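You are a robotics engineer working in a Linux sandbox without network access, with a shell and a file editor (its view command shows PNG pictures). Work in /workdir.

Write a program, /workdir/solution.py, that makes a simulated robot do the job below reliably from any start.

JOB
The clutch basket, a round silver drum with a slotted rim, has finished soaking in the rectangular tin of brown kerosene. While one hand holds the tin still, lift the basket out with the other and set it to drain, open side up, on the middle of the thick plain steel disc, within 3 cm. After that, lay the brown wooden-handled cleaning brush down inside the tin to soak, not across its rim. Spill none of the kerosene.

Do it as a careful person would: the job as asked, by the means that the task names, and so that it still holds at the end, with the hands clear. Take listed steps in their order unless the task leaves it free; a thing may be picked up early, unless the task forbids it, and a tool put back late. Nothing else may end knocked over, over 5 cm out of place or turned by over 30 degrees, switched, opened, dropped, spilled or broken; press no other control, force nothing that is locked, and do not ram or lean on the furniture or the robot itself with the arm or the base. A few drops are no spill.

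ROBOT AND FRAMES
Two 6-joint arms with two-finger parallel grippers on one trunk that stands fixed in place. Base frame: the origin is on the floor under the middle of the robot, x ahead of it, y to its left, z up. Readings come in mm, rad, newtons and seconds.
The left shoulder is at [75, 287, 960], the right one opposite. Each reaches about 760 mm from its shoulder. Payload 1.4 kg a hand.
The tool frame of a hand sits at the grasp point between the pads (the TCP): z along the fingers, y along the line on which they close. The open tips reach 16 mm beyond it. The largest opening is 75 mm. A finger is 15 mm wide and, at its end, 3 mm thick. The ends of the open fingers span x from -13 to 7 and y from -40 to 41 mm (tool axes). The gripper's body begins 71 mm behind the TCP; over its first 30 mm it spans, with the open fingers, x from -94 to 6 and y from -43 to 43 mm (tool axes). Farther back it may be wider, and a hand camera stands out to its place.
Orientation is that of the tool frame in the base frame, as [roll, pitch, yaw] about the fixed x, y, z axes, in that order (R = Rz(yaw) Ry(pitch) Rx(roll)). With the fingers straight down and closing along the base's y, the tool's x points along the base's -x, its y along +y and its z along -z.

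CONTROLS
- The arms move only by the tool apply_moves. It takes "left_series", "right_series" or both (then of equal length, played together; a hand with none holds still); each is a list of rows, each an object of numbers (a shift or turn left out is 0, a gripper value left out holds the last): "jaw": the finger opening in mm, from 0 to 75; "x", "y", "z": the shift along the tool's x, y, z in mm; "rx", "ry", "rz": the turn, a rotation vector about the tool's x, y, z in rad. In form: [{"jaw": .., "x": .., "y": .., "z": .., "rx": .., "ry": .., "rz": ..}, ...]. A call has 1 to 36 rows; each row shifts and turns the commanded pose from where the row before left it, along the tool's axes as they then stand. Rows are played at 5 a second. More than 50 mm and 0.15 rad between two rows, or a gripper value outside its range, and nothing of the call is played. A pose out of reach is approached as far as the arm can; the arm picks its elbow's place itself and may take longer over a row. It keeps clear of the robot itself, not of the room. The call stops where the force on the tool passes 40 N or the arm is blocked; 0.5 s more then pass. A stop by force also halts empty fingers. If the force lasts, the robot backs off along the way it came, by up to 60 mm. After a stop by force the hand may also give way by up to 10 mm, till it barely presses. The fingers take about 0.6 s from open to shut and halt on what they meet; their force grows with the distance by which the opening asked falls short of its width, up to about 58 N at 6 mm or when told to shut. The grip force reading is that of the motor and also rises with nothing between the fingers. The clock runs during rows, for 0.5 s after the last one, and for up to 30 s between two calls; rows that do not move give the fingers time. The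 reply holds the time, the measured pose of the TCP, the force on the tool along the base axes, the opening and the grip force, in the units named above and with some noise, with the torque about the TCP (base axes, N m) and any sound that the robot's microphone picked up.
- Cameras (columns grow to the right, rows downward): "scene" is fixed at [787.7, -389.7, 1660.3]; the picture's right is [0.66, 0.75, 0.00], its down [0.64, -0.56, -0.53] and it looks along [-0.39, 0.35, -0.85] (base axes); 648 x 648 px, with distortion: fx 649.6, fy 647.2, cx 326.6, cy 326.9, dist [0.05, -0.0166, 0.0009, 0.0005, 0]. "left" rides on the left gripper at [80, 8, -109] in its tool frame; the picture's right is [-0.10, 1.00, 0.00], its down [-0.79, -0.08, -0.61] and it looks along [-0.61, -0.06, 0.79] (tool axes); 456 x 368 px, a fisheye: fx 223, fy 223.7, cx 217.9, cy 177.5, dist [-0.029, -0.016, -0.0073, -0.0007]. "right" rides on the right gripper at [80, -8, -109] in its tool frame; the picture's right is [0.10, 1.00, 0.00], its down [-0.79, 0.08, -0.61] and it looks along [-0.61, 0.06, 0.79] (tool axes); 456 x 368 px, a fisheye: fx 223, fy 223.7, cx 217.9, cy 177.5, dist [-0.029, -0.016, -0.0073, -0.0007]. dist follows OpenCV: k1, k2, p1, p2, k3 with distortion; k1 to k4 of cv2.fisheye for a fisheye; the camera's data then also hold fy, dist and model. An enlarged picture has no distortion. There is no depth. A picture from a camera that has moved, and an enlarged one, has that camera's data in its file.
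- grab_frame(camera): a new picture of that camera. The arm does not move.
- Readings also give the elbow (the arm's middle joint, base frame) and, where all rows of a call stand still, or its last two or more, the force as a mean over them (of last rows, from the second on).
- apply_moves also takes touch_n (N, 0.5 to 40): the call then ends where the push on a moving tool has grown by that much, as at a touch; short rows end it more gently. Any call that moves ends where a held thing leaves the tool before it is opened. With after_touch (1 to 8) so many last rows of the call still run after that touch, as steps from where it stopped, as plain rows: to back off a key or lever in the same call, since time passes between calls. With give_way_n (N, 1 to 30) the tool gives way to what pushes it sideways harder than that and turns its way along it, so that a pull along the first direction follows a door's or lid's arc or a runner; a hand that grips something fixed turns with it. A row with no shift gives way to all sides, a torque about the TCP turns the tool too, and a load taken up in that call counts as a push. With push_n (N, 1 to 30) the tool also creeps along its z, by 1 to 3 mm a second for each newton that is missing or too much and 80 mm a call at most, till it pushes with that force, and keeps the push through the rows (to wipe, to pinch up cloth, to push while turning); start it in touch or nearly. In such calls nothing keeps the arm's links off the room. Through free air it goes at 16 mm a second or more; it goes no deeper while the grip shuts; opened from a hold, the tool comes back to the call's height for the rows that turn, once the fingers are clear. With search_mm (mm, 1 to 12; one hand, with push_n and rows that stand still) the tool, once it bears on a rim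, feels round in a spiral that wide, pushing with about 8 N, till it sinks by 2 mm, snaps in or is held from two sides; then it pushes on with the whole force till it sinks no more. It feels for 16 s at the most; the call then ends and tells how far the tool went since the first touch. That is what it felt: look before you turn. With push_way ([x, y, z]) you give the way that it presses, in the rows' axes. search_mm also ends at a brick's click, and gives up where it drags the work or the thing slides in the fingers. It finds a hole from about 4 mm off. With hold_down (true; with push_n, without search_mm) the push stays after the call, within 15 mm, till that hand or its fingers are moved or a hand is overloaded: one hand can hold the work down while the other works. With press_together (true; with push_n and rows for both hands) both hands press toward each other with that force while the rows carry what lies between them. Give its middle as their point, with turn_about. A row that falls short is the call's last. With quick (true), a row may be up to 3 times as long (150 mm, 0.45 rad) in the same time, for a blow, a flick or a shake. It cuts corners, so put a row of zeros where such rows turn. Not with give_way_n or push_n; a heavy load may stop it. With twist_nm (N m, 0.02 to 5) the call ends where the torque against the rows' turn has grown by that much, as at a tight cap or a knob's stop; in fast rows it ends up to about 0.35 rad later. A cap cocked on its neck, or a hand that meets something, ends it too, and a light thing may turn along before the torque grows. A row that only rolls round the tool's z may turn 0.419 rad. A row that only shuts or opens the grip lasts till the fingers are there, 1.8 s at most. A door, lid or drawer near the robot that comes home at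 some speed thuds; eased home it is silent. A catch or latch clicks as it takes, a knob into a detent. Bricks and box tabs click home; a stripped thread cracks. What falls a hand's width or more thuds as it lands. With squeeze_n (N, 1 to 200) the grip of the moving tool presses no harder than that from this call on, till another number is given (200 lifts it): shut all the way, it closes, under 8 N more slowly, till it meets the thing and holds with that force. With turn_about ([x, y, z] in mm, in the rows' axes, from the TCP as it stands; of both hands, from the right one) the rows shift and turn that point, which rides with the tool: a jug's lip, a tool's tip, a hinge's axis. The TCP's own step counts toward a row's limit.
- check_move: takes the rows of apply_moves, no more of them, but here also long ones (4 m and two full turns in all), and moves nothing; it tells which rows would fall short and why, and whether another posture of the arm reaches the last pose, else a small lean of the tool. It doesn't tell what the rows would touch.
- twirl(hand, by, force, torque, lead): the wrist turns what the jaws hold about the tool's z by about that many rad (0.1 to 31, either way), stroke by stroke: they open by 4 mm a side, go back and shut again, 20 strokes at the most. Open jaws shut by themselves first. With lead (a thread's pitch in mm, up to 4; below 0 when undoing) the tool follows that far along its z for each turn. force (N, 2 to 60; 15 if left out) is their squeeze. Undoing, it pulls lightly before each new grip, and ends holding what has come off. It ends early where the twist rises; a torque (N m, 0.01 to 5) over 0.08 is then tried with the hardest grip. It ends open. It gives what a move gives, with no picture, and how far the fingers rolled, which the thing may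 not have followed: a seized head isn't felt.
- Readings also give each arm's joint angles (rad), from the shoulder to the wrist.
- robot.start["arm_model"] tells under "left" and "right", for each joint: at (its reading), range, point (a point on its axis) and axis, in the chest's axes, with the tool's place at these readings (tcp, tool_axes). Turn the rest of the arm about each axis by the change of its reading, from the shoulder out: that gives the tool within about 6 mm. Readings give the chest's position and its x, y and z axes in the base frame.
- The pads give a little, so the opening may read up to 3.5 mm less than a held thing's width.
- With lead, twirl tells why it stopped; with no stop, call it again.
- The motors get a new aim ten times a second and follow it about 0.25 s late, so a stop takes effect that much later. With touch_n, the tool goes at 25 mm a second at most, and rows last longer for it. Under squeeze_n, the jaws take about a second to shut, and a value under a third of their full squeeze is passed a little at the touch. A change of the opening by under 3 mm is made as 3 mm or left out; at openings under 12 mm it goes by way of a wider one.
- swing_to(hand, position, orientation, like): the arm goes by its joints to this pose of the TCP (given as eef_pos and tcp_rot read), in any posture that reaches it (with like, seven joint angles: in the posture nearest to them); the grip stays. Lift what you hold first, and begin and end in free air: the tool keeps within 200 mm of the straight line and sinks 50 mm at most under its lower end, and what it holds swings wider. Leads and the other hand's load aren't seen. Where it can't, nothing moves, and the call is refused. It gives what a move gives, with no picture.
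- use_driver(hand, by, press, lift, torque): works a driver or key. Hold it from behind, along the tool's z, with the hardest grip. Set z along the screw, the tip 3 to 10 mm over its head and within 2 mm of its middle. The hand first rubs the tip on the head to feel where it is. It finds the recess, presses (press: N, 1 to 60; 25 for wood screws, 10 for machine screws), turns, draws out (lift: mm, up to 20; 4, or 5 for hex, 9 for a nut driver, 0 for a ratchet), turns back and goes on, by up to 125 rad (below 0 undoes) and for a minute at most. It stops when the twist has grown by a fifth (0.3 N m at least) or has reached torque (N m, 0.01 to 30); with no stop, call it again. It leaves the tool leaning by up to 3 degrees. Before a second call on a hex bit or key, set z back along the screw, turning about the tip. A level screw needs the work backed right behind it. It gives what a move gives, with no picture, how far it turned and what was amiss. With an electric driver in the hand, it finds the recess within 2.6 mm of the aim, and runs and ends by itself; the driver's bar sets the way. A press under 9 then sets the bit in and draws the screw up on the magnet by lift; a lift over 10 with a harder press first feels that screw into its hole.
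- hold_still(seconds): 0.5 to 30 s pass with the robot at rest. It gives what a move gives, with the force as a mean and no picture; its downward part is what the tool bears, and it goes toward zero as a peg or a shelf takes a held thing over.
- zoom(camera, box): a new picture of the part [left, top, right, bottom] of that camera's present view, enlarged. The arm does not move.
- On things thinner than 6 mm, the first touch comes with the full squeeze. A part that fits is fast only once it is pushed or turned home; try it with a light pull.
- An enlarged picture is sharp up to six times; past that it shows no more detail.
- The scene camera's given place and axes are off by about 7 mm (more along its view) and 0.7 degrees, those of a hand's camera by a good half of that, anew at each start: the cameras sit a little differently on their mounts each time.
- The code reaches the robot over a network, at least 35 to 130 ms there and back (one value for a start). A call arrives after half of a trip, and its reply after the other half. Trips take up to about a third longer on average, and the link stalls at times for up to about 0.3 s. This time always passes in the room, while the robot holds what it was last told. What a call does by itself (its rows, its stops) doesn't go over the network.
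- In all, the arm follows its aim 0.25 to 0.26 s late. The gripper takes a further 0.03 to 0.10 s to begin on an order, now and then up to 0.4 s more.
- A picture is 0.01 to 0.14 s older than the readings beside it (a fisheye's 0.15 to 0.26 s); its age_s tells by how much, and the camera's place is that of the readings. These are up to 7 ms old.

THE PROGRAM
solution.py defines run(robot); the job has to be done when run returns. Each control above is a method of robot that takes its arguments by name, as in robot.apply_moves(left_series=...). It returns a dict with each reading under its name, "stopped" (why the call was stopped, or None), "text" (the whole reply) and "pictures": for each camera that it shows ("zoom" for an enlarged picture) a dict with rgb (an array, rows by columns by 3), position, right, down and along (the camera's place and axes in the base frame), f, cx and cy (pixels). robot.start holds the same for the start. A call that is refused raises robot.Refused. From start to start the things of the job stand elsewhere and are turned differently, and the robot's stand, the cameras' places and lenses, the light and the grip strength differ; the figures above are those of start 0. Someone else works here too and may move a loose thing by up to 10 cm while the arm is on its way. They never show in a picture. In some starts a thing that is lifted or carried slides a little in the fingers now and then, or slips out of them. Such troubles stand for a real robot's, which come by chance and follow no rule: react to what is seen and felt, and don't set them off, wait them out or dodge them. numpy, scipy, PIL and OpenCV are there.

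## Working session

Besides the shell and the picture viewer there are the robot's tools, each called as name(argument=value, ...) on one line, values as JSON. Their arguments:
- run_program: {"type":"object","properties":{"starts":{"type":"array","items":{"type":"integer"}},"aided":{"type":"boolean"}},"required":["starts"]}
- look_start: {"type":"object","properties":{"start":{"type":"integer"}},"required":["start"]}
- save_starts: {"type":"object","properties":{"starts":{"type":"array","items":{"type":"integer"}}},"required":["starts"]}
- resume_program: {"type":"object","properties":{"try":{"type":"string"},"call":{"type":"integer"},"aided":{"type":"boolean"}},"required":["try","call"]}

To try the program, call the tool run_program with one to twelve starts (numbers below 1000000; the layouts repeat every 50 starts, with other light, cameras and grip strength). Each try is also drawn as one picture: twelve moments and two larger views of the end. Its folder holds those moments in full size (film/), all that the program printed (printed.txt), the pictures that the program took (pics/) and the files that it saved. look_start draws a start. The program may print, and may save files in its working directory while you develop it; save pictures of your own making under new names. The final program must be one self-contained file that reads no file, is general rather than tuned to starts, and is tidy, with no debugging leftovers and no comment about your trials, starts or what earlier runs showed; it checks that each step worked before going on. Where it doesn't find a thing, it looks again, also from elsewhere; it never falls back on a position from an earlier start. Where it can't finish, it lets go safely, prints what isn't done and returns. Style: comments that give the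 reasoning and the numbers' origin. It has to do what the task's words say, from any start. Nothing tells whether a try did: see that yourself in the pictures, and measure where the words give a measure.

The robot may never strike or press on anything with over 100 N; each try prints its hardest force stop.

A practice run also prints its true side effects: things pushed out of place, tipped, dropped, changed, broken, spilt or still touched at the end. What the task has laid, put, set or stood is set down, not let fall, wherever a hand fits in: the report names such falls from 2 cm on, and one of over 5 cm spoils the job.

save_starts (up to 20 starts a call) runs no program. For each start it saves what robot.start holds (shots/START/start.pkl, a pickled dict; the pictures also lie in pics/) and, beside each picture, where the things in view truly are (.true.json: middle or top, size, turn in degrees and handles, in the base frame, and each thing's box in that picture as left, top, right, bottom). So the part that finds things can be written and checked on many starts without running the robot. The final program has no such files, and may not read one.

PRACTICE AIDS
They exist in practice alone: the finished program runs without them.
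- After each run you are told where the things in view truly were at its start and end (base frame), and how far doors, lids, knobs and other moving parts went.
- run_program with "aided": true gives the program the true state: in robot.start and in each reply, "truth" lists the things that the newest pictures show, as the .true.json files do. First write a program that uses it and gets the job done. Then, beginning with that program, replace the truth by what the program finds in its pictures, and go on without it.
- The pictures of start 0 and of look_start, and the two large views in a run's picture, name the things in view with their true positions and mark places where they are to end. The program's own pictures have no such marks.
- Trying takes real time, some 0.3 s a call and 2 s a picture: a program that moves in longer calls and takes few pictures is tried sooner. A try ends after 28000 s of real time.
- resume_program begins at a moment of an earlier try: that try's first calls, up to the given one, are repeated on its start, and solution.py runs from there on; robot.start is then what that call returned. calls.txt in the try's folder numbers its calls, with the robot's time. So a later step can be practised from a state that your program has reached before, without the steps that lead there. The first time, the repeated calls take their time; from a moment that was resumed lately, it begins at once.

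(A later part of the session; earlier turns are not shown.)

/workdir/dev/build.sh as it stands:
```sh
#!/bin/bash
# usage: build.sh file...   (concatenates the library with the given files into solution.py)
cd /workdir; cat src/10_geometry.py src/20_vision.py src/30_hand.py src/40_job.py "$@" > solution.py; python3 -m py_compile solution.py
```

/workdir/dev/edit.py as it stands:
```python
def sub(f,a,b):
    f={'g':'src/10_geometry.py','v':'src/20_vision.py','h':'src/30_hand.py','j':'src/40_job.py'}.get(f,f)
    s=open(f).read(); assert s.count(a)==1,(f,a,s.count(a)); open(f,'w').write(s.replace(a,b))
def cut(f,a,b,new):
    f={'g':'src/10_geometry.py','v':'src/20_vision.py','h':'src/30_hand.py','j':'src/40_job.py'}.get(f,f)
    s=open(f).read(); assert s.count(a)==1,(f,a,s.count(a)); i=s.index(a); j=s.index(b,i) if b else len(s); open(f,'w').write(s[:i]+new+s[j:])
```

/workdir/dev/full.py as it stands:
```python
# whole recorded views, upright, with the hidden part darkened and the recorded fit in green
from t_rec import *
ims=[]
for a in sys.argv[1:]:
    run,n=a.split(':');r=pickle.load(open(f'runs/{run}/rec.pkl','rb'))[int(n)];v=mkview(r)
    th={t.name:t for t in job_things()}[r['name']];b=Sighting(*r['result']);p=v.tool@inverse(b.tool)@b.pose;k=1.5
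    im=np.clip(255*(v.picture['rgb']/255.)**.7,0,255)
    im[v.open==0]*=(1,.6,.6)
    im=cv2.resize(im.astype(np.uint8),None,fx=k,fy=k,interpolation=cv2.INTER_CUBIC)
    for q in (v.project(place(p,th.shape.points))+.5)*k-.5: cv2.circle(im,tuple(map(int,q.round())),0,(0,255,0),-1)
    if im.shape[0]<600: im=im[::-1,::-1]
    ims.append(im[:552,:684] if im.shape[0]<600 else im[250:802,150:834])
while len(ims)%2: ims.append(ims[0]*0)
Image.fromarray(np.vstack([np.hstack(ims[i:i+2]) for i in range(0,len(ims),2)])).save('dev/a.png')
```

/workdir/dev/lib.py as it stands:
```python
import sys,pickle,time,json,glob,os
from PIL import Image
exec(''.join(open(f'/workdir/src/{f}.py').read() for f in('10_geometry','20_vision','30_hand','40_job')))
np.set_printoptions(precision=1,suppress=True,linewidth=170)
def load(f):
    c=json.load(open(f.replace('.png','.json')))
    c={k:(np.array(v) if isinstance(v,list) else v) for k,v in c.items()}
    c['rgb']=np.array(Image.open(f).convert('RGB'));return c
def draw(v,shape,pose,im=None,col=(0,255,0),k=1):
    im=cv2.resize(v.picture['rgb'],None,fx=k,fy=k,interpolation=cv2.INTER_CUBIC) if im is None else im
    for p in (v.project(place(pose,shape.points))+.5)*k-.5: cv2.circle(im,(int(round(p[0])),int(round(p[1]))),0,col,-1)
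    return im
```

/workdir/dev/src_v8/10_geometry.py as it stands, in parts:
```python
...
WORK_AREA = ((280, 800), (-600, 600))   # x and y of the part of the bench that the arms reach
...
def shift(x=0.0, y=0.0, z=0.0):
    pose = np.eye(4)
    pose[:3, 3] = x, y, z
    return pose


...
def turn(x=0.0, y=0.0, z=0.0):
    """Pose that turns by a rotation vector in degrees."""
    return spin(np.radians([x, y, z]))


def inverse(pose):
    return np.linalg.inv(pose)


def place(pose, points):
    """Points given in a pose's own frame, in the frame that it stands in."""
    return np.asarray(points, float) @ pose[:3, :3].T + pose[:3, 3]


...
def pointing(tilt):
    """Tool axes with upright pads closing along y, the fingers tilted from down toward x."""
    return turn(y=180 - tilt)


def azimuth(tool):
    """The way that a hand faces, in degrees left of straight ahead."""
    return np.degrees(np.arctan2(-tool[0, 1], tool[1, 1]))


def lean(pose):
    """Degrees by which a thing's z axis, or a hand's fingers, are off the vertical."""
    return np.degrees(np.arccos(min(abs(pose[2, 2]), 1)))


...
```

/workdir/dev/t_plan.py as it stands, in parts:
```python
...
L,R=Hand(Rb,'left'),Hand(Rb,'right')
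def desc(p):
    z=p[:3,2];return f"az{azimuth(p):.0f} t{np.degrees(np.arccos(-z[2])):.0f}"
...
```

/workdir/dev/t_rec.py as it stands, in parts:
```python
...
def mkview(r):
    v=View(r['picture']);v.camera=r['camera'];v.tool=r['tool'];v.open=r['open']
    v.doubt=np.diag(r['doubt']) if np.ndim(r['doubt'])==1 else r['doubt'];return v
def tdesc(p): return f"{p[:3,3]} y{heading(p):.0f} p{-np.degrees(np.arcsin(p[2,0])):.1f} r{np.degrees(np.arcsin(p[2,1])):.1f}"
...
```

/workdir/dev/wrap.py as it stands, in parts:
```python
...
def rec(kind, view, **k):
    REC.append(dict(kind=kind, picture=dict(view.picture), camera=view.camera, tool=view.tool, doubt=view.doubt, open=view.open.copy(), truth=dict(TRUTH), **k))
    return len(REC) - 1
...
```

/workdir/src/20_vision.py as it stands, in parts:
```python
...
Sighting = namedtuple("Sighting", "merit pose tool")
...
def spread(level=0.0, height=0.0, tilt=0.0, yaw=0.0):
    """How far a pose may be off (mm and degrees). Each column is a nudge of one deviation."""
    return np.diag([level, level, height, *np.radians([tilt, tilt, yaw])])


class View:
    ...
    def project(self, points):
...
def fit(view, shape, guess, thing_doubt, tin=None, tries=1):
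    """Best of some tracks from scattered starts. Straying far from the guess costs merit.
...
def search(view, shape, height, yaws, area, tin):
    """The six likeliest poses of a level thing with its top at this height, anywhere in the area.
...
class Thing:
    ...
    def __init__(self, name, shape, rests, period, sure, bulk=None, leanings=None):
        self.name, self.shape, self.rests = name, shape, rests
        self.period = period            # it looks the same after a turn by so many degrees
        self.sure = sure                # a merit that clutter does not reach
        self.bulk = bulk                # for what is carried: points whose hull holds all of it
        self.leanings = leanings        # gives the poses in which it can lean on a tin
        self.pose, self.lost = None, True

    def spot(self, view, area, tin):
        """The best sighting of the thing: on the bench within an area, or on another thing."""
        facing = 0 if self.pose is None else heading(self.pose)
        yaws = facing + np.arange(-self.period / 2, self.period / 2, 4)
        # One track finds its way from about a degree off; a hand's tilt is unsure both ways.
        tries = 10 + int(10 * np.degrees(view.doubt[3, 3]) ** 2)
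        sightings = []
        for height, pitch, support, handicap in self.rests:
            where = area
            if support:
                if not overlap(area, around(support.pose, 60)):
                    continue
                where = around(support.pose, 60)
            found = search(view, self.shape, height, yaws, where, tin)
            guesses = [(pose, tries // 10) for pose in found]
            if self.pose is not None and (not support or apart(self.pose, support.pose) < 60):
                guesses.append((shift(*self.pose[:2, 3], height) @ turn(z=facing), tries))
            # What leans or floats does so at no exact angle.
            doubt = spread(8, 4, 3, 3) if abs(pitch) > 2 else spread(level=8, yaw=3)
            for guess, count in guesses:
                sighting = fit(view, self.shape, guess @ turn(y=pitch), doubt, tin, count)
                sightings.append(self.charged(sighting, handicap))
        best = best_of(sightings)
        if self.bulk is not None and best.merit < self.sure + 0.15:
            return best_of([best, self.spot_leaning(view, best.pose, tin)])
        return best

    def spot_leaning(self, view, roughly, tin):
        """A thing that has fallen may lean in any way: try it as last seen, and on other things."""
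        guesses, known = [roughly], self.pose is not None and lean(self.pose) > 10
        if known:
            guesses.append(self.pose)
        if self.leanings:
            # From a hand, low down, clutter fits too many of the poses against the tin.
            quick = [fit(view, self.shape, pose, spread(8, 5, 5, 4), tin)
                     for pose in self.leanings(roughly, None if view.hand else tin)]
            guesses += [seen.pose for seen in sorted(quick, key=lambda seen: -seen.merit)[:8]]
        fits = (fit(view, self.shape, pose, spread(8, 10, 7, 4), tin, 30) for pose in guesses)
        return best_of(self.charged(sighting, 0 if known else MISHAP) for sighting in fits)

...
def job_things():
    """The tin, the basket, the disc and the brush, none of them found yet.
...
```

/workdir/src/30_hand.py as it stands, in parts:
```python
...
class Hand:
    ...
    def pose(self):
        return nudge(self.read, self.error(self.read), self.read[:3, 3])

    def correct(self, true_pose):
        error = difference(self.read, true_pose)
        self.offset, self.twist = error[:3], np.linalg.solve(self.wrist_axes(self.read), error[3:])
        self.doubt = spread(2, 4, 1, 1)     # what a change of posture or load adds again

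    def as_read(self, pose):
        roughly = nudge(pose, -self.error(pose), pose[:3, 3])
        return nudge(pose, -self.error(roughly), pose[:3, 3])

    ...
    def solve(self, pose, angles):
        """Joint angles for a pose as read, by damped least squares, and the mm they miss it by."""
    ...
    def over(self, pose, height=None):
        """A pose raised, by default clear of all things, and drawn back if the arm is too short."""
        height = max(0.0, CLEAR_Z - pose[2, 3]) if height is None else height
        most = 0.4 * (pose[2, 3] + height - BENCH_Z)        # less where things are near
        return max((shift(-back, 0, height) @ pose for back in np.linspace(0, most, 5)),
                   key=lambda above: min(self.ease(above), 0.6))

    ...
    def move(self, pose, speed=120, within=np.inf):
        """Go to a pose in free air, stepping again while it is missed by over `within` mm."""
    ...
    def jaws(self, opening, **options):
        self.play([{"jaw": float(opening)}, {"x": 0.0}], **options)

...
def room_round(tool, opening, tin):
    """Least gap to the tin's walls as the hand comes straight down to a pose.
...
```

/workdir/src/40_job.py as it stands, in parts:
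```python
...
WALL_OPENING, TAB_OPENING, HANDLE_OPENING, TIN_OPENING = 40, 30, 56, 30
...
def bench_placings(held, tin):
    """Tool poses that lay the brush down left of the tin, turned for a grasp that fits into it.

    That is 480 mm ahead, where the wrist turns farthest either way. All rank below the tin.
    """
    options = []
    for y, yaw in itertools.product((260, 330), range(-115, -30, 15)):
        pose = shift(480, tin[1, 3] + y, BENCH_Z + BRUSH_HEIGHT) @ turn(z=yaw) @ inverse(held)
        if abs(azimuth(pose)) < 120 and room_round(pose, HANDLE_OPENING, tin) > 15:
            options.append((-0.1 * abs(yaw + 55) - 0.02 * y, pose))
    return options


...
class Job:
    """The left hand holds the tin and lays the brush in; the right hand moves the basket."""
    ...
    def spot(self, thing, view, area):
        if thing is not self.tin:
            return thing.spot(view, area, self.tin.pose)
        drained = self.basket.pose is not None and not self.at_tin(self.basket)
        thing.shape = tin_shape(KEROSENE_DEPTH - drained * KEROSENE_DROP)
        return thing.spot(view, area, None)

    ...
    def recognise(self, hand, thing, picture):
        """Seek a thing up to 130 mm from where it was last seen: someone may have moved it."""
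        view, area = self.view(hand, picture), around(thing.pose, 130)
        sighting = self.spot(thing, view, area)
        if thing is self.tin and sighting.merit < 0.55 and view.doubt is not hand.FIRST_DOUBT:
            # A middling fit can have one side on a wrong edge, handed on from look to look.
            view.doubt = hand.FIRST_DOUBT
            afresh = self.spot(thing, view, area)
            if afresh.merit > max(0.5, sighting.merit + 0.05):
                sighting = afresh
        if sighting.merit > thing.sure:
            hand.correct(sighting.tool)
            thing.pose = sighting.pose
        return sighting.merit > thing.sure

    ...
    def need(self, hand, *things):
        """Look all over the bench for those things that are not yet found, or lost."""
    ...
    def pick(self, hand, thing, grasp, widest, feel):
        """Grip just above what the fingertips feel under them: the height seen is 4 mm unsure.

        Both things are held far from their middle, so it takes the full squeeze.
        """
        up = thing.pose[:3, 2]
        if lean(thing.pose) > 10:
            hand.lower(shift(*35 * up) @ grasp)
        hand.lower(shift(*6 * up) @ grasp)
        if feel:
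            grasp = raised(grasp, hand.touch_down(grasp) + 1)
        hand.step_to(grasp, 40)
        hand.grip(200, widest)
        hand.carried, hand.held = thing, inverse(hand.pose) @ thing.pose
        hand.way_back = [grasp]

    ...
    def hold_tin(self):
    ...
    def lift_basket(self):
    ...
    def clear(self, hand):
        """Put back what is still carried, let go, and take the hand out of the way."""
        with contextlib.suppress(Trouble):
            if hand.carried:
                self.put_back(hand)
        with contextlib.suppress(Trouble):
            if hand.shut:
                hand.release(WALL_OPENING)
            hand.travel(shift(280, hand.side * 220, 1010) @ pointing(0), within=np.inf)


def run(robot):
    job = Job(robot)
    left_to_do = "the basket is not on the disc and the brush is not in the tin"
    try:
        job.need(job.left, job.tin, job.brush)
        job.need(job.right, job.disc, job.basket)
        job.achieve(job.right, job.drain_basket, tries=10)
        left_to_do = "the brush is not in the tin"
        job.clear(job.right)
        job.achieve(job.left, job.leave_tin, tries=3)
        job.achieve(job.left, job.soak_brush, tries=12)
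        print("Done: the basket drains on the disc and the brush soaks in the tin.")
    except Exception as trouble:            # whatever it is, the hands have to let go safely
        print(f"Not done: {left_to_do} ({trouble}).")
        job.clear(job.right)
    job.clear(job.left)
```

```bash
cd /workdir && grep -v -e lowered -e anchor -e "! move the right hand stopped" runs/031_start119/log.txt | cut -c1-150 | sed -n '10,118p'
```

```text
 32.6 #6 spot tin right m0.66 [612.5  19.4 835. ] y-1 p-0 r0 hand [-0.3 -3.8 -2.6 -1.7  1.8 -0.3] T[610.0, 20.0, 797.0] y-90.0 s0
 32.6 #7 spot basket right m0.70 [612.8  20.  807. ] y-1 p-0 r0 hand [-0.   0.  -1.  -0.2 -0.   0.2] T[610.0, 20.0, 785.0] y-90.0 s0
 42.4 #8 spot tin right m0.62 [612.8  20.7 835. ] y-1 p-0 r0 hand [-0.  -0.1  0.5  0.3  0.4 -0. ] T[610.0, 20.0, 797.0] y-90.0 s0
 42.4 #9 spot basket right m0.66 [613.   20.9 807. ] y-1 p-0 r0 hand [-0.  -0.1 -0.7 -0.2 -0.3 -0. ] T[610.0, 20.0, 785.0] y-90.0 s0
 52.5 right touch 1.6 [ 2.1  1.1  1.6  0.5 -0.7 -0. ]
 55.0 right grip 5.2
 59.2 right MISS [594.8 -38.9 812.2] az-16 t41 [-4.3 -2.1 -4.7 -0.7  1.3  0.2] [-0.2 -2.  -0.4 -1.2  0.5  0.1]
 65.6   ! play the right hand stopped short: stopped in row 4 (right hand): the held thing left the tool; the commanded pose is now the measured one
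 67.8 right release [612.6 -33.9 890.7] az-16 t46
 69.7 #10 spot tin right m0.66 [613.6  19.8 835. ] y-1 p-0 r0 hand [-0.1  0.1  0.  -0.2 -0.4 -0. ] T[610.0, 20.0, 797.0] y-90.0 s0
 69.7 #11 spot basket right m0.65 [605.2   6.9 807. ] y-2 p-0 r0 hand [ 0.1  0.2 -2.2  0.2  0.  -0.2] T[604.0, 6.0, 785.0] y-91.0 s0
 72.7 right plan [587.2 -51.1 799.4] az-17 t44
 74.3 #12 spot tin right m0.68 [612.1  21.6 835. ] y-1 p-0 r0 hand [ 0.1 -0.1  2.6 -0.3  0.1 -0.1] T[610.0, 20.0, 797.0] y-90.0 s0
 74.3 #13 spot basket right m0.70 [606.4   8.4 807. ] y-2 p-0 r0 hand [-0.1 -0.1 -1.7  0.1  0.1 -0. ] T[604.0, 6.0, 785.0] y-91.0 s0
 79.2 #14 spot tin right m0.62 [613.8  20.1 835. ] y-1 p-0 r0 hand [-0.1  0.1  2.   0.1  0.5  0.1] T[610.0, 20.0, 797.0] y-90.0 s0
 79.2 #15 spot basket right m0.64 [607.    6.8 807. ] y-2 p-0 r0 hand [ 0.1 -0.1 -1.2  0.  -0.2  0. ] T[604.0, 6.0, 785.0] y-91.0 s0
 86.4 right touch -1.4 [ 1.6  1.2 -1.4  0.2 -0.6  0.3]
 89.2 right grip 5.2
 93.5 right MISS [590.6 -50.  809.5] az-17 t44 [-4.4 -2.6 -4.4 -0.9  1.4  0.1] [-0.1 -1.2 -0.8 -2.6 -0.  -0. ]
 98.9   ! play the right hand stopped short: stopped in row 4 (right hand): the held thing left the tool; the commanded pose is now the measured one
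101.1 right release [612.9 -34.9 884.4] az-17 t48
103.4 #16 spot tin right m0.65 [615.  21. 835.] y-1 p-0 r0 hand [-0.1 -0.1 -2.2 -0.4 -0.1 -0. ] T[610.0, 20.0, 797.0] y-90.0 s0
103.4 #17 spot basket right m0.65 [608.4   4.8 807. ] y-1 p-0 r0 hand [ 0.1  0.  -2.1  0.1 -0.  -0.2] T[607.0, 2.0, 785.0] y-90.0 s0
105.6 right plan [592.2 -53.7 799. ] az-16 t47
107.2 #18 spot tin right m0.68 [610.3  22.3 835. ] y-1 p-0 r0 hand [ 0.3 -0.1  3.3  0.2 -0.1 -0.1] T[610.0, 20.0, 797.0] y-90.0 s0
107.2 #19 spot basket right m0.72 [608.4   5.1 807. ] y-1 p-0 r0 hand [ 0.  -0.  -0.2  0.  -0.2  0. ] T[607.0, 2.0, 785.0] y-90.0 s0
114.0 #20 spot tin right m0.63 [614.3  20.2 835. ] y-1 p-0 r0 hand [-0.1 -0.   1.7  0.2  0.6 -0.2] T[610.0, 20.0, 797.0] y-90.0 s0
114.0 #21 spot basket right m0.64 [609.5   3.4 807. ] y-1 p-0 r0 hand [ 0.1  0.1 -1.2 -0.  -0.3  0.1] T[607.0, 2.0, 785.0] y-90.0 s0
122.4 right touch -2.2 [ 3.4  2.5 -2.2  0.5 -1.  -0.4]
125.0 right grip 5.0
129.2 right MISS [596.8 -52.6 808.2] az-16 t47 [-2.2 -2.3 -5.2 -0.7  0.9  0.1] [-0.1 -1.1 -0.9 -2.8  0.1  0.1]
134.3   ! play the right hand stopped short: stopped in row 4 (right hand): the held thing left the tool; the commanded pose is now the measured one
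136.5 right release [613.4 -40.3 913.4] az-16 t52
138.4 #22 spot tin right m0.61 [614.9  19.3 835. ] y-1 p-0 r0 hand [-0.   0.1  0.5 -0.4 -0.5 -0.1] T[610.0, 19.0, 797.0] y-90.0 s0
138.4 #23 spot basket right m0.59 [603.4  11.3 807. ] y1 p-0 r0 hand [-0.   0.2 -1.6  0.   0.1 -0.1] T[601.0, 10.0, 785.0] y-88.0 s0
140.6 right plan [588.3 -47.4 799.7] az-14 t41
142.5 #24 spot tin right m0.65 [611.9  21.2 835. ] y-1 p-0 r0 hand [ 0.2 -0.1  2.9 -0.1  0.5 -0.1] T[610.0, 19.0, 797.0] y-90.0 s0
142.5 #25 spot basket right m0.67 [603.2  13.  807. ] y1 p-0 r0 hand [ 0.  -0.1 -1.   0.3  0.  -0.1] T[601.0, 10.0, 785.0] y-88.0 s0
146.3 #26 spot tin right m0.63 [615.3  19.3 835. ] y-1 p-0 r0 hand [-0.2  0.1  1.7  0.   0.3  0.1] T[610.0, 19.0, 797.0] y-90.0 s0
146.3 #27 spot basket right m0.61 [603.5  11.7 807. ] y0 p-0 r0 hand [-0.   0.1 -1.9  0.2 -0.2  0.1] T[601.0, 10.0, 785.0] y-88.0 s0
153.6 right touch -1.9 [ 4.   1.9 -1.9  0.5 -1.2 -0.1]
156.2 right grip 5.2
160.3 right MISS [592.6 -46.3 809.4] az-15 t42 [-3.5 -2.3 -4.7 -0.8  1.1  0.2] [-0.1 -1.  -1.2 -1.8  0.3  0.1]
169.8 right plan [ 610.8 -326.7  821.5] az-14 t42
175.0   ! play the right hand stopped short: stopped in row 8 (right hand): the held thing left the tool; the commanded pose is now the measured one
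177.2 right release [ 631.6 -206.2  960.5] az-16 t51
179.2 #28 spot basket right m0.23 [ 645.7 -144.7  972.9] y-2 p-11 r8 hand [-0.1 -0.2  0.1 -0.1  0.   0. ] T[610.0, -7.0, 785.0] y-104.0 s0
183.1 #29 spot basket right m0.27 [ 643.9 -153.1  970.4] y-0 p-10 r-0 hand [ 0.4  3.6  2.3  2.5 -1.   0.6] T[610.0, -7.0, 785.0] y-104.0 s0
189.8 #30 spot basket right m0.27 [ 642.7 -143.4  969.6] y-3 p-8 r6 hand [ 1.3 -3.7  2.8 -0.5 -1.6 -0.6] T[610.0, -7.0, 785.0] y-104.0 s0
189.8 #31 spot basket scene m0.76 [612.8 -11.  807. ] y-14 p-0 r0 hand [ 0.   0.  -2.4 -0.  -0.  -0. ] T[610.0, -7.0, 785.0] y-104.0 s0
201.2 left release [561.3 117.8 819.4] az-1 t36
205.1 #32 spot tin left m0.80 [612.2  12.9 835. ] y-1 p-0 r0 hand [ 0.   0.1 -0.6 -0.   0.   0.2] T[610.0, 17.0, 797.0] y-90.0 s0
207.0 left plan [612.   49.7 799.7] az1 t41
209.8 #33 spot tin left m0.76 [614.6  15.6 835. ] y-1 p-0 r0 hand [-0.1 -0.2  0.4  0.2 -0.1 -0. ] T[610.0, 17.0, 797.0] y-90.0 s0
209.8 #34 spot basket left m0.70 [615.4  -8.9 807. ] y-15 p-0 r0 hand [-0.2 -0.1 -0.8 -0.1 -0.  -0. ] T[610.0, -7.0, 785.0] y-104.0 s0
213.2 #35 spot tin left m0.71 [615.6  16.4 835. ] y-1 p-0 r0 hand [-0.1 -0.1  0.1  0.1  0.4 -0. ] T[610.0, 17.0, 797.0] y-90.0 s0
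213.2 #36 spot basket left m0.67 [616.6  -6.9 807. ] y-14 p-0 r0 hand [-0.1  0.  -0.3  0.  -0.3  0.1] T[610.0, -7.0, 785.0] y-104.0 s0
220.1 left touch -2.3 [ 3.8 -2.3 -2.3 -0.5 -1.  -0. ]
222.7 left grip 5.0
228.1 left release [616.2  75.5 798. ] az0 t42
231.6 #37 spot tin left m0.70 [616.4  16.3 835. ] y-1 p-0 r0 hand [-0.2  0.2  0.7  0.1 -0.2 -0.2] T[610.0, 17.0, 797.0] y-90.0 s0
231.6 #38 spot basket left m0.81 [616.9  13.9 807. ] y-13 p-0 r0 hand [-0.1  0.1 -0.7  0.1 -0.  -0.2] T[612.0, 14.0, 785.0] y-102.0 s0
233.6 left plan [568.6 121.4 825. ] az-1 t37
237.5 #39 spot tin left m0.74 [612.4  14.4 835. ] y-1 p-0 r0 hand [ 0.3  0.1  1.9 -0.3  0.2  0.1] T[610.0, 17.0, 797.0] y-90.0 s0
240.6 #40 spot tin left m0.71 [612.   14.6 835. ] y-1 p-0 r0 hand [ 0.  -0.  -0.8  0.1  0.2  0. ] T[610.0, 17.0, 797.0] y-90.0 s0
247.5 left grip 3.6
248.6 right plan [618.7 -46.7 799.9] az2 t38
255.0 #41 spot tin right m0.71 [612.6  20.6 835. ] y-2 p-0 r0 hand [-0.4  1.1  0.2  0.3 -0.1 -0.6] T[611.0, 17.0, 797.0] y-90.0 s0
255.0 #42 spot basket right m0.78 [614.9  17.7 807. ] y-14 p-0 r0 hand [ 0.1 -0.2 -0.7 -0.4 -0.3 -0. ] T[612.0, 14.0, 785.0] y-102.0 s0
262.3 #43 spot tin right m0.58 [614.5  20.5 835. ] y-2 p-0 r0 hand [-0.1  0.   0.6  0.2  0.7  0. ] T[611.0, 17.0, 797.0] y-90.0 s0
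262.3 #44 spot basket right m0.72 [615.7  17.3 807. ] y-14 p-0 r0 hand [-0.   0.  -1.  -0.2 -0.6  0. ] T[612.0, 14.0, 785.0] y-102.0 s0
271.4 right touch 3.0 [ 3.7  1.8  3.   0.6 -1.1 -0.1]
274.0 right grip 5.2
278.1 right MISS [616.8 -43.4 813.5] az1 t41 [-4.3 -1.3 -6.1 -0.5  1.1  0.1] [-0.1 -1.9 -0.9 -0.7  0.3 -0.2]
279.5   ! play the right hand stopped short: stopped in row 3 (right hand): the held thing left the tool; the commanded pose is now the measured one
282.2 right release [620.3 -44.1 845.5] az1 t43
285.7 #45 spot tin right m0.62 [618.   30.2 835. ] y-3 p-0 r0 hand [-0.2 -0.7  4.8  0.8 -0.   0.2] T[611.0, 17.0, 797.0] y-90.0 s0
285.7 #46 spot basket right m0.66 [604.8  12.4 807. ] y-14 p-0 r0 hand [ 0.1  0.1 -4.1 -0.5 -0.2  0. ] T[602.0, 7.0, 785.0] y-102.0 s0
293.6 left release [562.1 117.1 821.9] az0 t36
296.4 #47 spot tin left m0.78 [611.7  15.9 835. ] y-1 p-0 r0 hand [ 0.1 -0.  -1.6 -0.  -0.3  0.1] T[611.0, 17.0, 797.0] y-90.0 s0
298.5 left plan [603.6  73.  800.1] az1 t35
301.1 #48 spot tin left m0.78 [613.   13.4 835. ] y-1 p-0 r0 hand [-0.1  0.2  1.3 -0.   0.1  0. ] T[611.0, 17.0, 797.0] y-90.0 s0
301.1 #49 spot basket left m0.70 [605.1   4.5 807. ] y-13 p-0 r0 hand [-0.   0.  -1.1  0.1 -0.1  0. ] T[602.0, 7.0, 785.0] y-102.0 s0
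304.6 #50 spot tin left m0.69 [614.   16.9 835. ] y-1 p-0 r0 hand [-0.1 -0.2 -0.4  0.   0.2 -0. ] T[611.0, 17.0, 797.0] y-90.0 s0
304.6 #51 spot basket left m0.59 [606.2   7.1 807. ] y-13 p-0 r0 hand [-0.1 -0.2 -0.1  0.1 -0.1 -0. ] T[602.0, 7.0, 785.0] y-102.0 s0
315.0 left touch 4.0 [ 2.3 -1.5  4.  -0.3 -0.8  0. ]
317.4 left grip 5.2
325.1 left release [613.4  74.9 806.3] az1 t36
327.0 left MISS [613.4  74.9 846.3] az1 t36 [  0.3   0.  -13.7   0.1   0.6   0.2] [ 0.  -0.8  0.1 -0.3 -0.   0.1]
328.8 #52 spot tin left m0.82 [612.3  15.1 835. ] y-1 p-0 r0 hand [ 0.1  0.1  1.8 -0.3  0.1  0. ] T[611.0, 17.0, 797.0] y-90.0 s0
328.8 #53 spot basket left m0.81 [615.7  14.7 807. ] y-12 p-0 r0 hand [-0.1  0.1 -0.9  0.1 -0.4 -0.1] T[613.0, 16.0, 785.0] y-101.0 s0
330.7 left plan [563.8 119.9 825. ] az-1 t37
334.4 #54 spot tin left m0.75 [613.1  13.2 835. ] y-1 p-0 r0 hand [-0.   0.1  1.8 -0.   0.2  0. ] T[611.0, 17.0, 797.0] y-90.0 s0
337.4 #55 spot tin left m0.73 [612.6  14.5 835. ] y-1 p-0 r0 hand [ 0.  -0.1 -0.3  0.   0.2 -0. ] T[611.0, 17.0, 797.0] y-90.0 s0
344.2 left grip 3.6
345.2 right plan [619.2 -45.9 799.9] az3 t38
349.6 #56 spot tin right m0.66 [612.4  19.3 835. ] y-2 p-0 r0 hand [ 0.  -0.3  1.7  0.1  0.3  0. ] T[611.0, 17.0, 797.0] y-90.0 s0
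349.6 #57 spot basket right m0.79 [615.2  18.3 807. ] y-12 p-0 r0 hand [ 0.  -0.2 -0.9 -0.4 -0.3  0. ] T[613.0, 15.0, 785.0] y-101.0 s0
355.7 #58 spot tin right m0.57 [614.5  19.  835. ] y-2 p-0 r0 hand [-0.1  0.  -0.8  0.4  0.6  0. ] T[611.0, 17.0, 797.0] y-90.0 s0
355.7 #59 spot basket right m0.72 [616.3  17.  807. ] y-13 p-0 r0 hand [ 0.1  0.1 -0.8 -0.4 -0.5  0.1] T[613.0, 15.0, 785.0] y-101.0 s0
361.2 right touch 2.3 [ 2.5  0.8  2.3  0.6 -0.9  0. ]
363.8 right grip 5.2
368.1 right MISS [618.3 -43.9 813.4] az2 t41 [-5.1 -3.1 -6.8 -0.8  1.3  0.3] [-0.1 -1.7 -1.  -1.5  0.2  0.2]
373.3   ! play the right hand stopped short: stopped in row 4 (right hand): the held thing left the tool; the commanded pose is now the measured one
375.5 right release [629.4 -40.2 888.2] az2 t46
377.6 #60 spot tin right m0.64 [619.8  28.7 835. ] y-2 p-0 r0 hand [-0.3 -0.7  4.5  0.6  0.1  0.2] T[611.0, 17.0, 797.0] y-90.0 s0
377.6 #61 spot basket right m0.57 [605.1   3.9 807. ] y-15 p-0 r0 hand [ 0.2  0.1 -4.  -0.1 -0.1 -0.2] T[602.0, -1.0, 785.0] y-102.0 s0
386.3 left release [562.1 117.  822.1] az-0 t36
389.2 #62 spot tin left m0.81 [612.6  15.7 835. ] y-1 p-0 r0 hand [ 0.1 -0.1 -1.4  0.1 -0.1  0.1] T[611.0, 17.0, 797.0] y-90.0 s0
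```

```bash
cd /workdir && head -5 runs/031_start213/log.txt | cut -c1-170; cat dev/resume.py; cat dev/t_scene.py; ls runs/031_start121; python3 dev/full.py 031_start213:1 031_start213:21
cat > dev/x.py <<'EOF'
from t_rec import *
from t_plan import L,R,desc
print(np.degrees(L.limits), np.degrees(L.model_angles))
def marg(h,p):
    a,s=h.solve(h.as_read(p),h.model_angles);return f"short{s:.0f} q{np.degrees(a).round()} spare{np.degrees(np.minimum(a-h.limits[0],h.limits[1]-a)).min():.0f}"
for x,y,z,t in ((280,220,1010,0),(280,220,1010,15),(280,220,1010,25),(330,330,1000,5),(330,100,1000,5),(450,100,930,5),(470,350,930,5)): print(x,y,z,t,marg(L,shift(x,y,z)@pointing(t)))
r=pickle.load(open('runs/031_start263/rec.pkl','rb'))[19];b=Sighting(*r['result']);held=inverse(b.tool)@b.pose
pic=r['picture'];cam=shift(*pic['position']);cam[:3,:3]=np.transpose([pic[k] for k in ('right','down','along')])
L.read=cam@inverse(r['camera'])@r['tool'];L.correct(r['tool']);print(L.offset,np.degrees(L.twist))
for m,p in bench_placings(held,r['tin']): print(round(m,1),p[:3,3],desc(p),marg(L,p),'| over',L.over(p)[:3,3],marg(L,L.over(p)))
EOF
python3 dev/x.py
```

```text
  0.0 #0 spot tin scene m0.76 [566.2  78.5 835. ] y-0 p-0 r0 hand [ 0.   0.  14.1 -0.   0.  -0. ] T[560.0, 70.0, 797.0] y-90.0 s0
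  0.0 #1 spot brush scene m0.42 [507.8  33.2 849.4] y-88 p7 r-2 hand [ 0.   0.  -2.8 -0.   0.  -0. ] T[543.0, 459.0, 767.0] y-102.0 s1
  0.0 #2 spot disc scene m0.89 [ 620.2 -249.3  786. ] y-0 p-0 r0 hand [ 0.   0.  10.3 -0.   0.  -0. ] T[615.0, -253.0, 773.0] y103.0 s0
  0.0 #3 spot basket scene m0.86 [566.9  70.9 807. ] y-0 p-0 r0 hand [ 0.   0.   0.6 -0.   0.  -0. ] T[560.0, 70.0, 785.0] y-90.0 s0
  8.7 left plan [516.9 182.8 825. ] az-0 t37

_run2 = run
_init = Job.__init__
def init(self, robot):
    _init(self, robot)
    self.left.shut = self.left.opening < 10
    if self.left.shut: self.tin.pose = shift(614, -33, 835)
Job.__init__ = init
def run(robot):
    robot.start.setdefault('arm_model', MODEL)
    _run2(robot)
from lib import *
from multiprocessing import Pool
def scaled(shape,k): return shape._replace(points=shape.points*k)
def one(s):
    st=pickle.load(open(f'shots/{s}/start.pkl','rb'));v=View(st['pictures']['scene'])
    T={t['name'].split()[-1]:t for t in json.load(open(glob.glob(f'shots/{s}/pics/*scene*.true.json')[0]))['things']}
    out=[];tin,basket,disc,brush=job_things()
    for th in (tin,disc,basket,brush):
        b=th.spot(v,WORK_AREA,None if th is tin else tin.pose);th.pose=b.pose
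        d=v.doubt; v.doubt=spread()
        ks=np.arange(.94,1.065,.005)
        ms=np.array([fit(v,scaled(th.shape,(k,k,1)),b.pose,spread(8,0,0,3),None if th is tin else tin.pose,2).merit for k in ks])
        w=np.maximum(ms-ms.max()+.05,0)
        v.doubt=d
        out.append([b.merit+.1,(w@ks)/w.sum(),np.hypot(*(b.pose[:2,3]-T[th.name]['centre'][:2]))/100])
    return out
with Pool(2) as p: R=np.array(p.map(one,range(40),1))*100
for j,n in enumerate(('tin','disc','basket','brush')):
    print(n,'merit min/10/50',np.percentile(R[:,j,0],[0,10,50]),'k',R[:,j,1].mean().round(2),R[:,j,1].std().round(2),'rel disc',(R[:,j,1]-R[:,1,1]).mean().round(2),(R[:,j,1]-R[:,1,1]).std().round(2),'off max',R[:,j,2].max().round())
calls.txt
film
film.png
log.txt
pics
printed.txt
rec.pkl
solution.py
steps.pkl
[[-147.4  -87.4   15.5  -87.4    2.6 -117.4]
 [ 172.4  117.4  174.4   87.4  177.4  117.4]] [40.7 10.7 82.2 86.9 90.4 40.5]
280 220 1010 0 short0 q[17.  1. 97. 82. 90. 17.] spare5
280 220 1010 15 short0 q[ 20. -12. 108.  70.  95.  19.] spare17
280 220 1010 25 short0 q[ 23. -21. 115.  62.  99.  21.] spare25
330 330 1000 5 short0 q[-6.  5. 94. 76. 90. -6.] spare12
330 100 1000 5 short0 q[34. 19. 77. 80. 93. 34.] spare8
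450 100 930 5 short0 q[25. 45. 52. 78. 92. 25.] spare9
470 350 930 5 short0 q[-7. 38. 64. 73. 89. -6.] spare15
[-0.2  3.6 -5.2] [-1.  -1.4  3. ]
```

View /workdir/runs/031_start213/pics/000_scene.png

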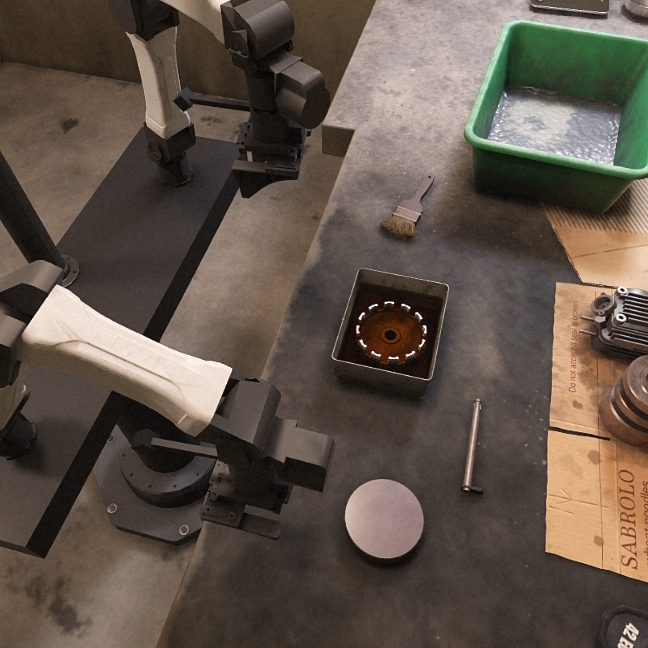

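```bash
cd /workdir && cat > /tmp/e.py <<'EOF'
from edit import *
sub('j','''            if afresh.merit > max(0.5, sighting.merit + 0.05):
''','''            if afresh.merit > 0.6:          # with that much freedom, wrong fits reach 0.57
''')
sub('v','''        self.pose, self.lost = None, True
''','''        self.pose, self.lost = None, True
        self.handled = False            # till then it can only rest in the first way
''')
sub('v','''        for height, pitch, support, handicap in self.rests:
''','''        for height, pitch, support, handicap in self.rests if self.handled else self.rests[:1]:
''')
sub('v','''        if self.bulk is not None and best.merit < self.sure + 0.15:
''','''        if self.handled and best.merit < self.sure + 0.15:
''')
sub('v','''            if self.pose is not None and (not support''','''            if self.pose is not None and (not support''')
sub('v','''        guesses, known = [roughly], self.pose is not None and lean(self.pose) > 10
''','''        guesses, known = [roughly], lean(self.pose) > 10
''')
sub('j','''        up = thing.pose[:3, 2]
''','''        up, thing.handled = thing.pose[:3, 2], True
''')
sub('j','''        if abs(azimuth(pose)) < 120 and room_round(pose, HANDLE_OPENING, tin) > 15:
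            options.append((-0.1 * abs(yaw + 55) - 0.02 * y, pose))
''','''        room = room_round(pose, HANDLE_OPENING, tin)
        if abs(azimuth(pose)) < 120 and room > 0:
            options.append((-0.1 * abs(yaw + 55) - 0.02 * y + 2 * min(room - 15, 0), pose))
''')
sub('j','shift(280, hand.side * 220, 1010) @ pointing(0)','shift(300, hand.side * 220, 1010) @ pointing(15)')
sub('j','job.drain_basket, tries=10','job.drain_basket, tries=18')
EOF
PYTHONPATH=dev python3 /tmp/e.py; cat > dev/x.py <<'EOF'
from t_rec import *
R=pickle.load(open('runs/031_start213/rec.pkl','rb'));r=R[1];v=mkview(r);tin,basket,disc,brush=job_things()
b=brush.spot(v,WORK_AREA,r['tin']);print(b.merit,tdesc(b.pose))
g=fit(v,brush.shape,shift(548,465,772.5)@turn(z=-102)@turn(y=-1),spread(8,0,0,3),r['tin'],20);print(g.merit,tdesc(g.pose))
print(cv2.contourArea(cv2.convexHull(np.float32(v.project(place(g.pose,brush.shape.points*(1,1,0)))))))
for p in search(v,brush.shape,772.5,np.arange(-180,180,4),WORK_AREA,r['tin']): print(tdesc(p))
EOF
python3 dev/x.py; grep -n "MODEL" dev/*.py | head -5 | cut -c1-150
cat > dev/exp8.py <<'EOF'

def run(robot):
    r = robot.start
    p = shift(*r['right_eef_pos']); p[:3, :3] = Rotation.from_euler('xyz', r['right_tcp_rot']).as_matrix()
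    if MODE == 'firm': print(robot.apply_moves(left_series=[dict(jaw=0.), dict(x=0.)], squeeze_n=200)['left_grip_force'])
    d = p[:3, :3].T @ np.array([0, 0, 27.]) / 3
    r = robot.apply_moves(right_series=[dict(x=d[0], y=d[1], z=d[2])] * 3 + [dict(x=0.)])
    print(r['t'], r['stopped'], r['right_eef_pos'], r['right_opening'], r['left_eef_pos'], r['text'][:200])
    r = robot.hold_still(seconds=2)
    print(r['t'], r['stopped'], r['right_eef_pos'], r['right_opening'], r['left_eef_pos'])
MODE = 'soft'
EOF
dev/build.sh dev/exp8.py
```

```text
0.3391846677471638 [501.3  75.2 772.5] y-83 p-1.0 r0.0
0.45337570404740307 [551.7 463.  772.5] y-102 p-1.0 r0.0
908.6609841936734
[ 280.  -210.   772.5] y172 p-0.0 r0.0
[632.5  77.5 772.5] y-92 p-0.0 r0.0
[615.  122.5 772.5] y84 p-0.0 r0.0
[505.   77.5 772.5] y-84 p-0.0 r0.0
[ 315.  -207.5  772.5] y-4 p-0.0 r0.0
[625.  105.  772.5] y96 p-0.0 r0.0
dev/exp3.py:6:    robot.start.setdefault('arm_model',MODEL)
dev/exp5.py:5:    robot.start.setdefault('arm_model',MODEL)
dev/exp6.py:4:    robot.start.setdefault('arm_model',MODEL)
dev/model.py:2:MODEL={'left': {'at': [0.42097, 0.07994, 0.0, 1.55893, 1.50151, 1.56294, 0.41905], 'range': [[-2.58309, 3.01942], [-1.53589, 2.05949], 
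dev/resume.py:10:    robot.start.setdefault('arm_model', MODEL)
```

resume_program(try="runs/031_start121", call=43)

```text
start 121: the program ran to its end; ended at 73 s after 2 calls; force stops 0; side effects: spilled 188 ml or g; wash tin is still touched; basket was dropped, not set down; something was spilt; clutch basket was let fall 7 cm into its place; picture: runs/032_start121/film.png
truly, at the start (base frame, mm): clutch basket middle [510.0, 20.0, 785.0], turned -90.0 degrees; kerosene wash tin middle [510.0, 20.0, 797.0], turned -90.0 degrees; steel anvil disc middle [379.0, -242.0, 773.0], turned 27.0 degrees; cleaning brush middle [378.0, 260.0, 767.0], turned -98.0 degrees
truly, at the end (base frame, mm): clutch basket middle [506.0, -10.0, 785.0], turned -97.0 degrees; kerosene wash tin middle [511.0, 18.0, 797.0], turned -90.0 degrees; steel anvil disc middle [379.0, -242.0, 773.0], turned 27.0 degrees; cleaning brush middle [378.0, 260.0, 767.0], turned -98.0 degrees; gear shift shaft middle [689.0, -143.0, 766.0], turned -90.0 degrees; main bearing ring middle [932.0, -24.0, 886.0], turned to 0.0 degrees (shut 0.0, open 360.0); crankshaft middle [932.0, -24.0, 883.0], turned -90.0 degrees; flywheel rotor middle [932.0, -24.0, 786.0], turned -90.0 degrees
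truly, parts that move: main bearing ring turns from 0 (shut) to 360 (open) degrees: 0 at the start, 0 to 0 on the way, 0 at the end
70.2 stopped in row 4 (right hand): the held thing left the tool; the commanded pose is now the measured one [513.5, -39.7, 939.8] 0.0 [466.2, 114.3, 824.3] t: 70.2
left_eef_pos: [466.2, 114.3, 824.3]
left_tcp_rot: [-3.06, 0.665, -3.058]
left_force: [0.6, 0.2, 0.3]
left_torque: [-0.18, -0.04, 0.01]
left_opening: 3.7
left_grip_force: 20.2
left_joint angles
72.8 None [513.5, -39.7, 939.9] 0.0 [466.2, 114.3, 824.3]
```

```bash
cd /workdir && sed -i "s/^MODE = .*/MODE = 'firm'/; s/, r\['text'\]\[:200\]//" dev/exp8.py && dev/build.sh dev/exp8.py
```

```text
(no output)
```

resume_program(try="runs/031_start121", call=43)

```text
start 121: the program ran to its end; ended at 74 s after 3 calls; force stops 0; side effects: wash tin is still touched; basket was dropped, not set down; clutch basket was let fall 6 cm into its place; picture: runs/033_start121/film.png
truly, at the start (base frame, mm): clutch basket middle [510.0, 20.0, 785.0], turned -90.0 degrees; kerosene wash tin middle [510.0, 20.0, 797.0], turned -90.0 degrees; steel anvil disc middle [379.0, -242.0, 773.0], turned 27.0 degrees; cleaning brush middle [378.0, 260.0, 767.0], turned -98.0 degrees
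truly, at the end (base frame, mm): clutch basket middle [507.0, -10.0, 785.0], turned -99.0 degrees; kerosene wash tin middle [510.0, 19.0, 797.0], turned -90.0 degrees; steel anvil disc middle [379.0, -242.0, 773.0], turned 27.0 degrees; cleaning brush middle [378.0, 260.0, 767.0], turned -98.0 degrees; gear shift shaft middle [689.0, -143.0, 766.0], turned -90.0 degrees; main bearing ring middle [932.0, -24.0, 886.0], turned to 0.0 degrees (shut 0.0, open 360.0); crankshaft middle [932.0, -24.0, 883.0], turned -90.0 degrees; flywheel rotor middle [932.0, -24.0, 786.0], turned -90.0 degrees
truly, parts that move: main bearing ring turns from 0 (shut) to 360 (open) degrees: 0 at the start, 0 to 0 on the way, 0 at the end
53.0
71.1 stopped in row 4 (right hand): the held thing left the tool; the commanded pose is now the measured one [516.1, -38.7, 942.2] 0.0 [466.1, 115.4, 824.3]
73.7 None [516.1, -38.7, 942.2] 0.0 [466.1, 115.4, 824.3]
```

```bash
cd /workdir && python3 - <<'EOF'
import pickle
R=pickle.load(open('runs/031_start121/rec.pkl','rb'))
print(R[11]['truth']['tin']);print(R[19]['truth']['tin'])
EOF
cat > dev/exp9.py <<'EOF'

# development only: drop test from the top of the lift, to compare ways of holding the tin
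def run(robot):
    job = Job(robot); firm = FIRM
    g = np.random.default_rng(int(abs(robot.start['left_eef_pos'][0]) * 10))
    job.need(job.left, job.tin); job.need(job.right, job.basket, job.disc)
    job.hold_tin()
    if firm: job.left.jaws(0, squeeze_n=200)
    job.lift_basket()
    h = job.right
    h.move(shift(g.uniform(-3, 3), g.uniform(-25, 3), 0) @ h.pose, 60)
    try: r = robot.apply_moves(right_series=[dict(jaw=0.)] + [dict(x=0.)] * 10, squeeze_n=2)
    except Exception as e: print(e)
    print(r['stopped'], r['right_opening'])
    r = robot.hold_still(seconds=2)
    if r['right_opening'] > 1.5: print('kept', r['right_opening']); robot.apply_moves(right_series=[dict(jaw=20.)] + [dict(x=0.)] * 10)
FIRM = False
EOF
dev/build.sh dev/exp9.py
```

```text
{'name': 'kerosene wash tin', 'centre': [510.0, 20.0, 797.0], 'size': [210.0, 170.0, 75.0], 'yaw': -90.0, 'tilt': 0, 'foot_top_z': [760.0, 835.0]}
{'name': 'kerosene wash tin', 'centre': [511.0, 17.0, 797.0], 'size': [210.0, 170.0, 75.0], 'yaw': -90.0, 'tilt': 0, 'foot_top_z': [760.0, 835.0]}
```

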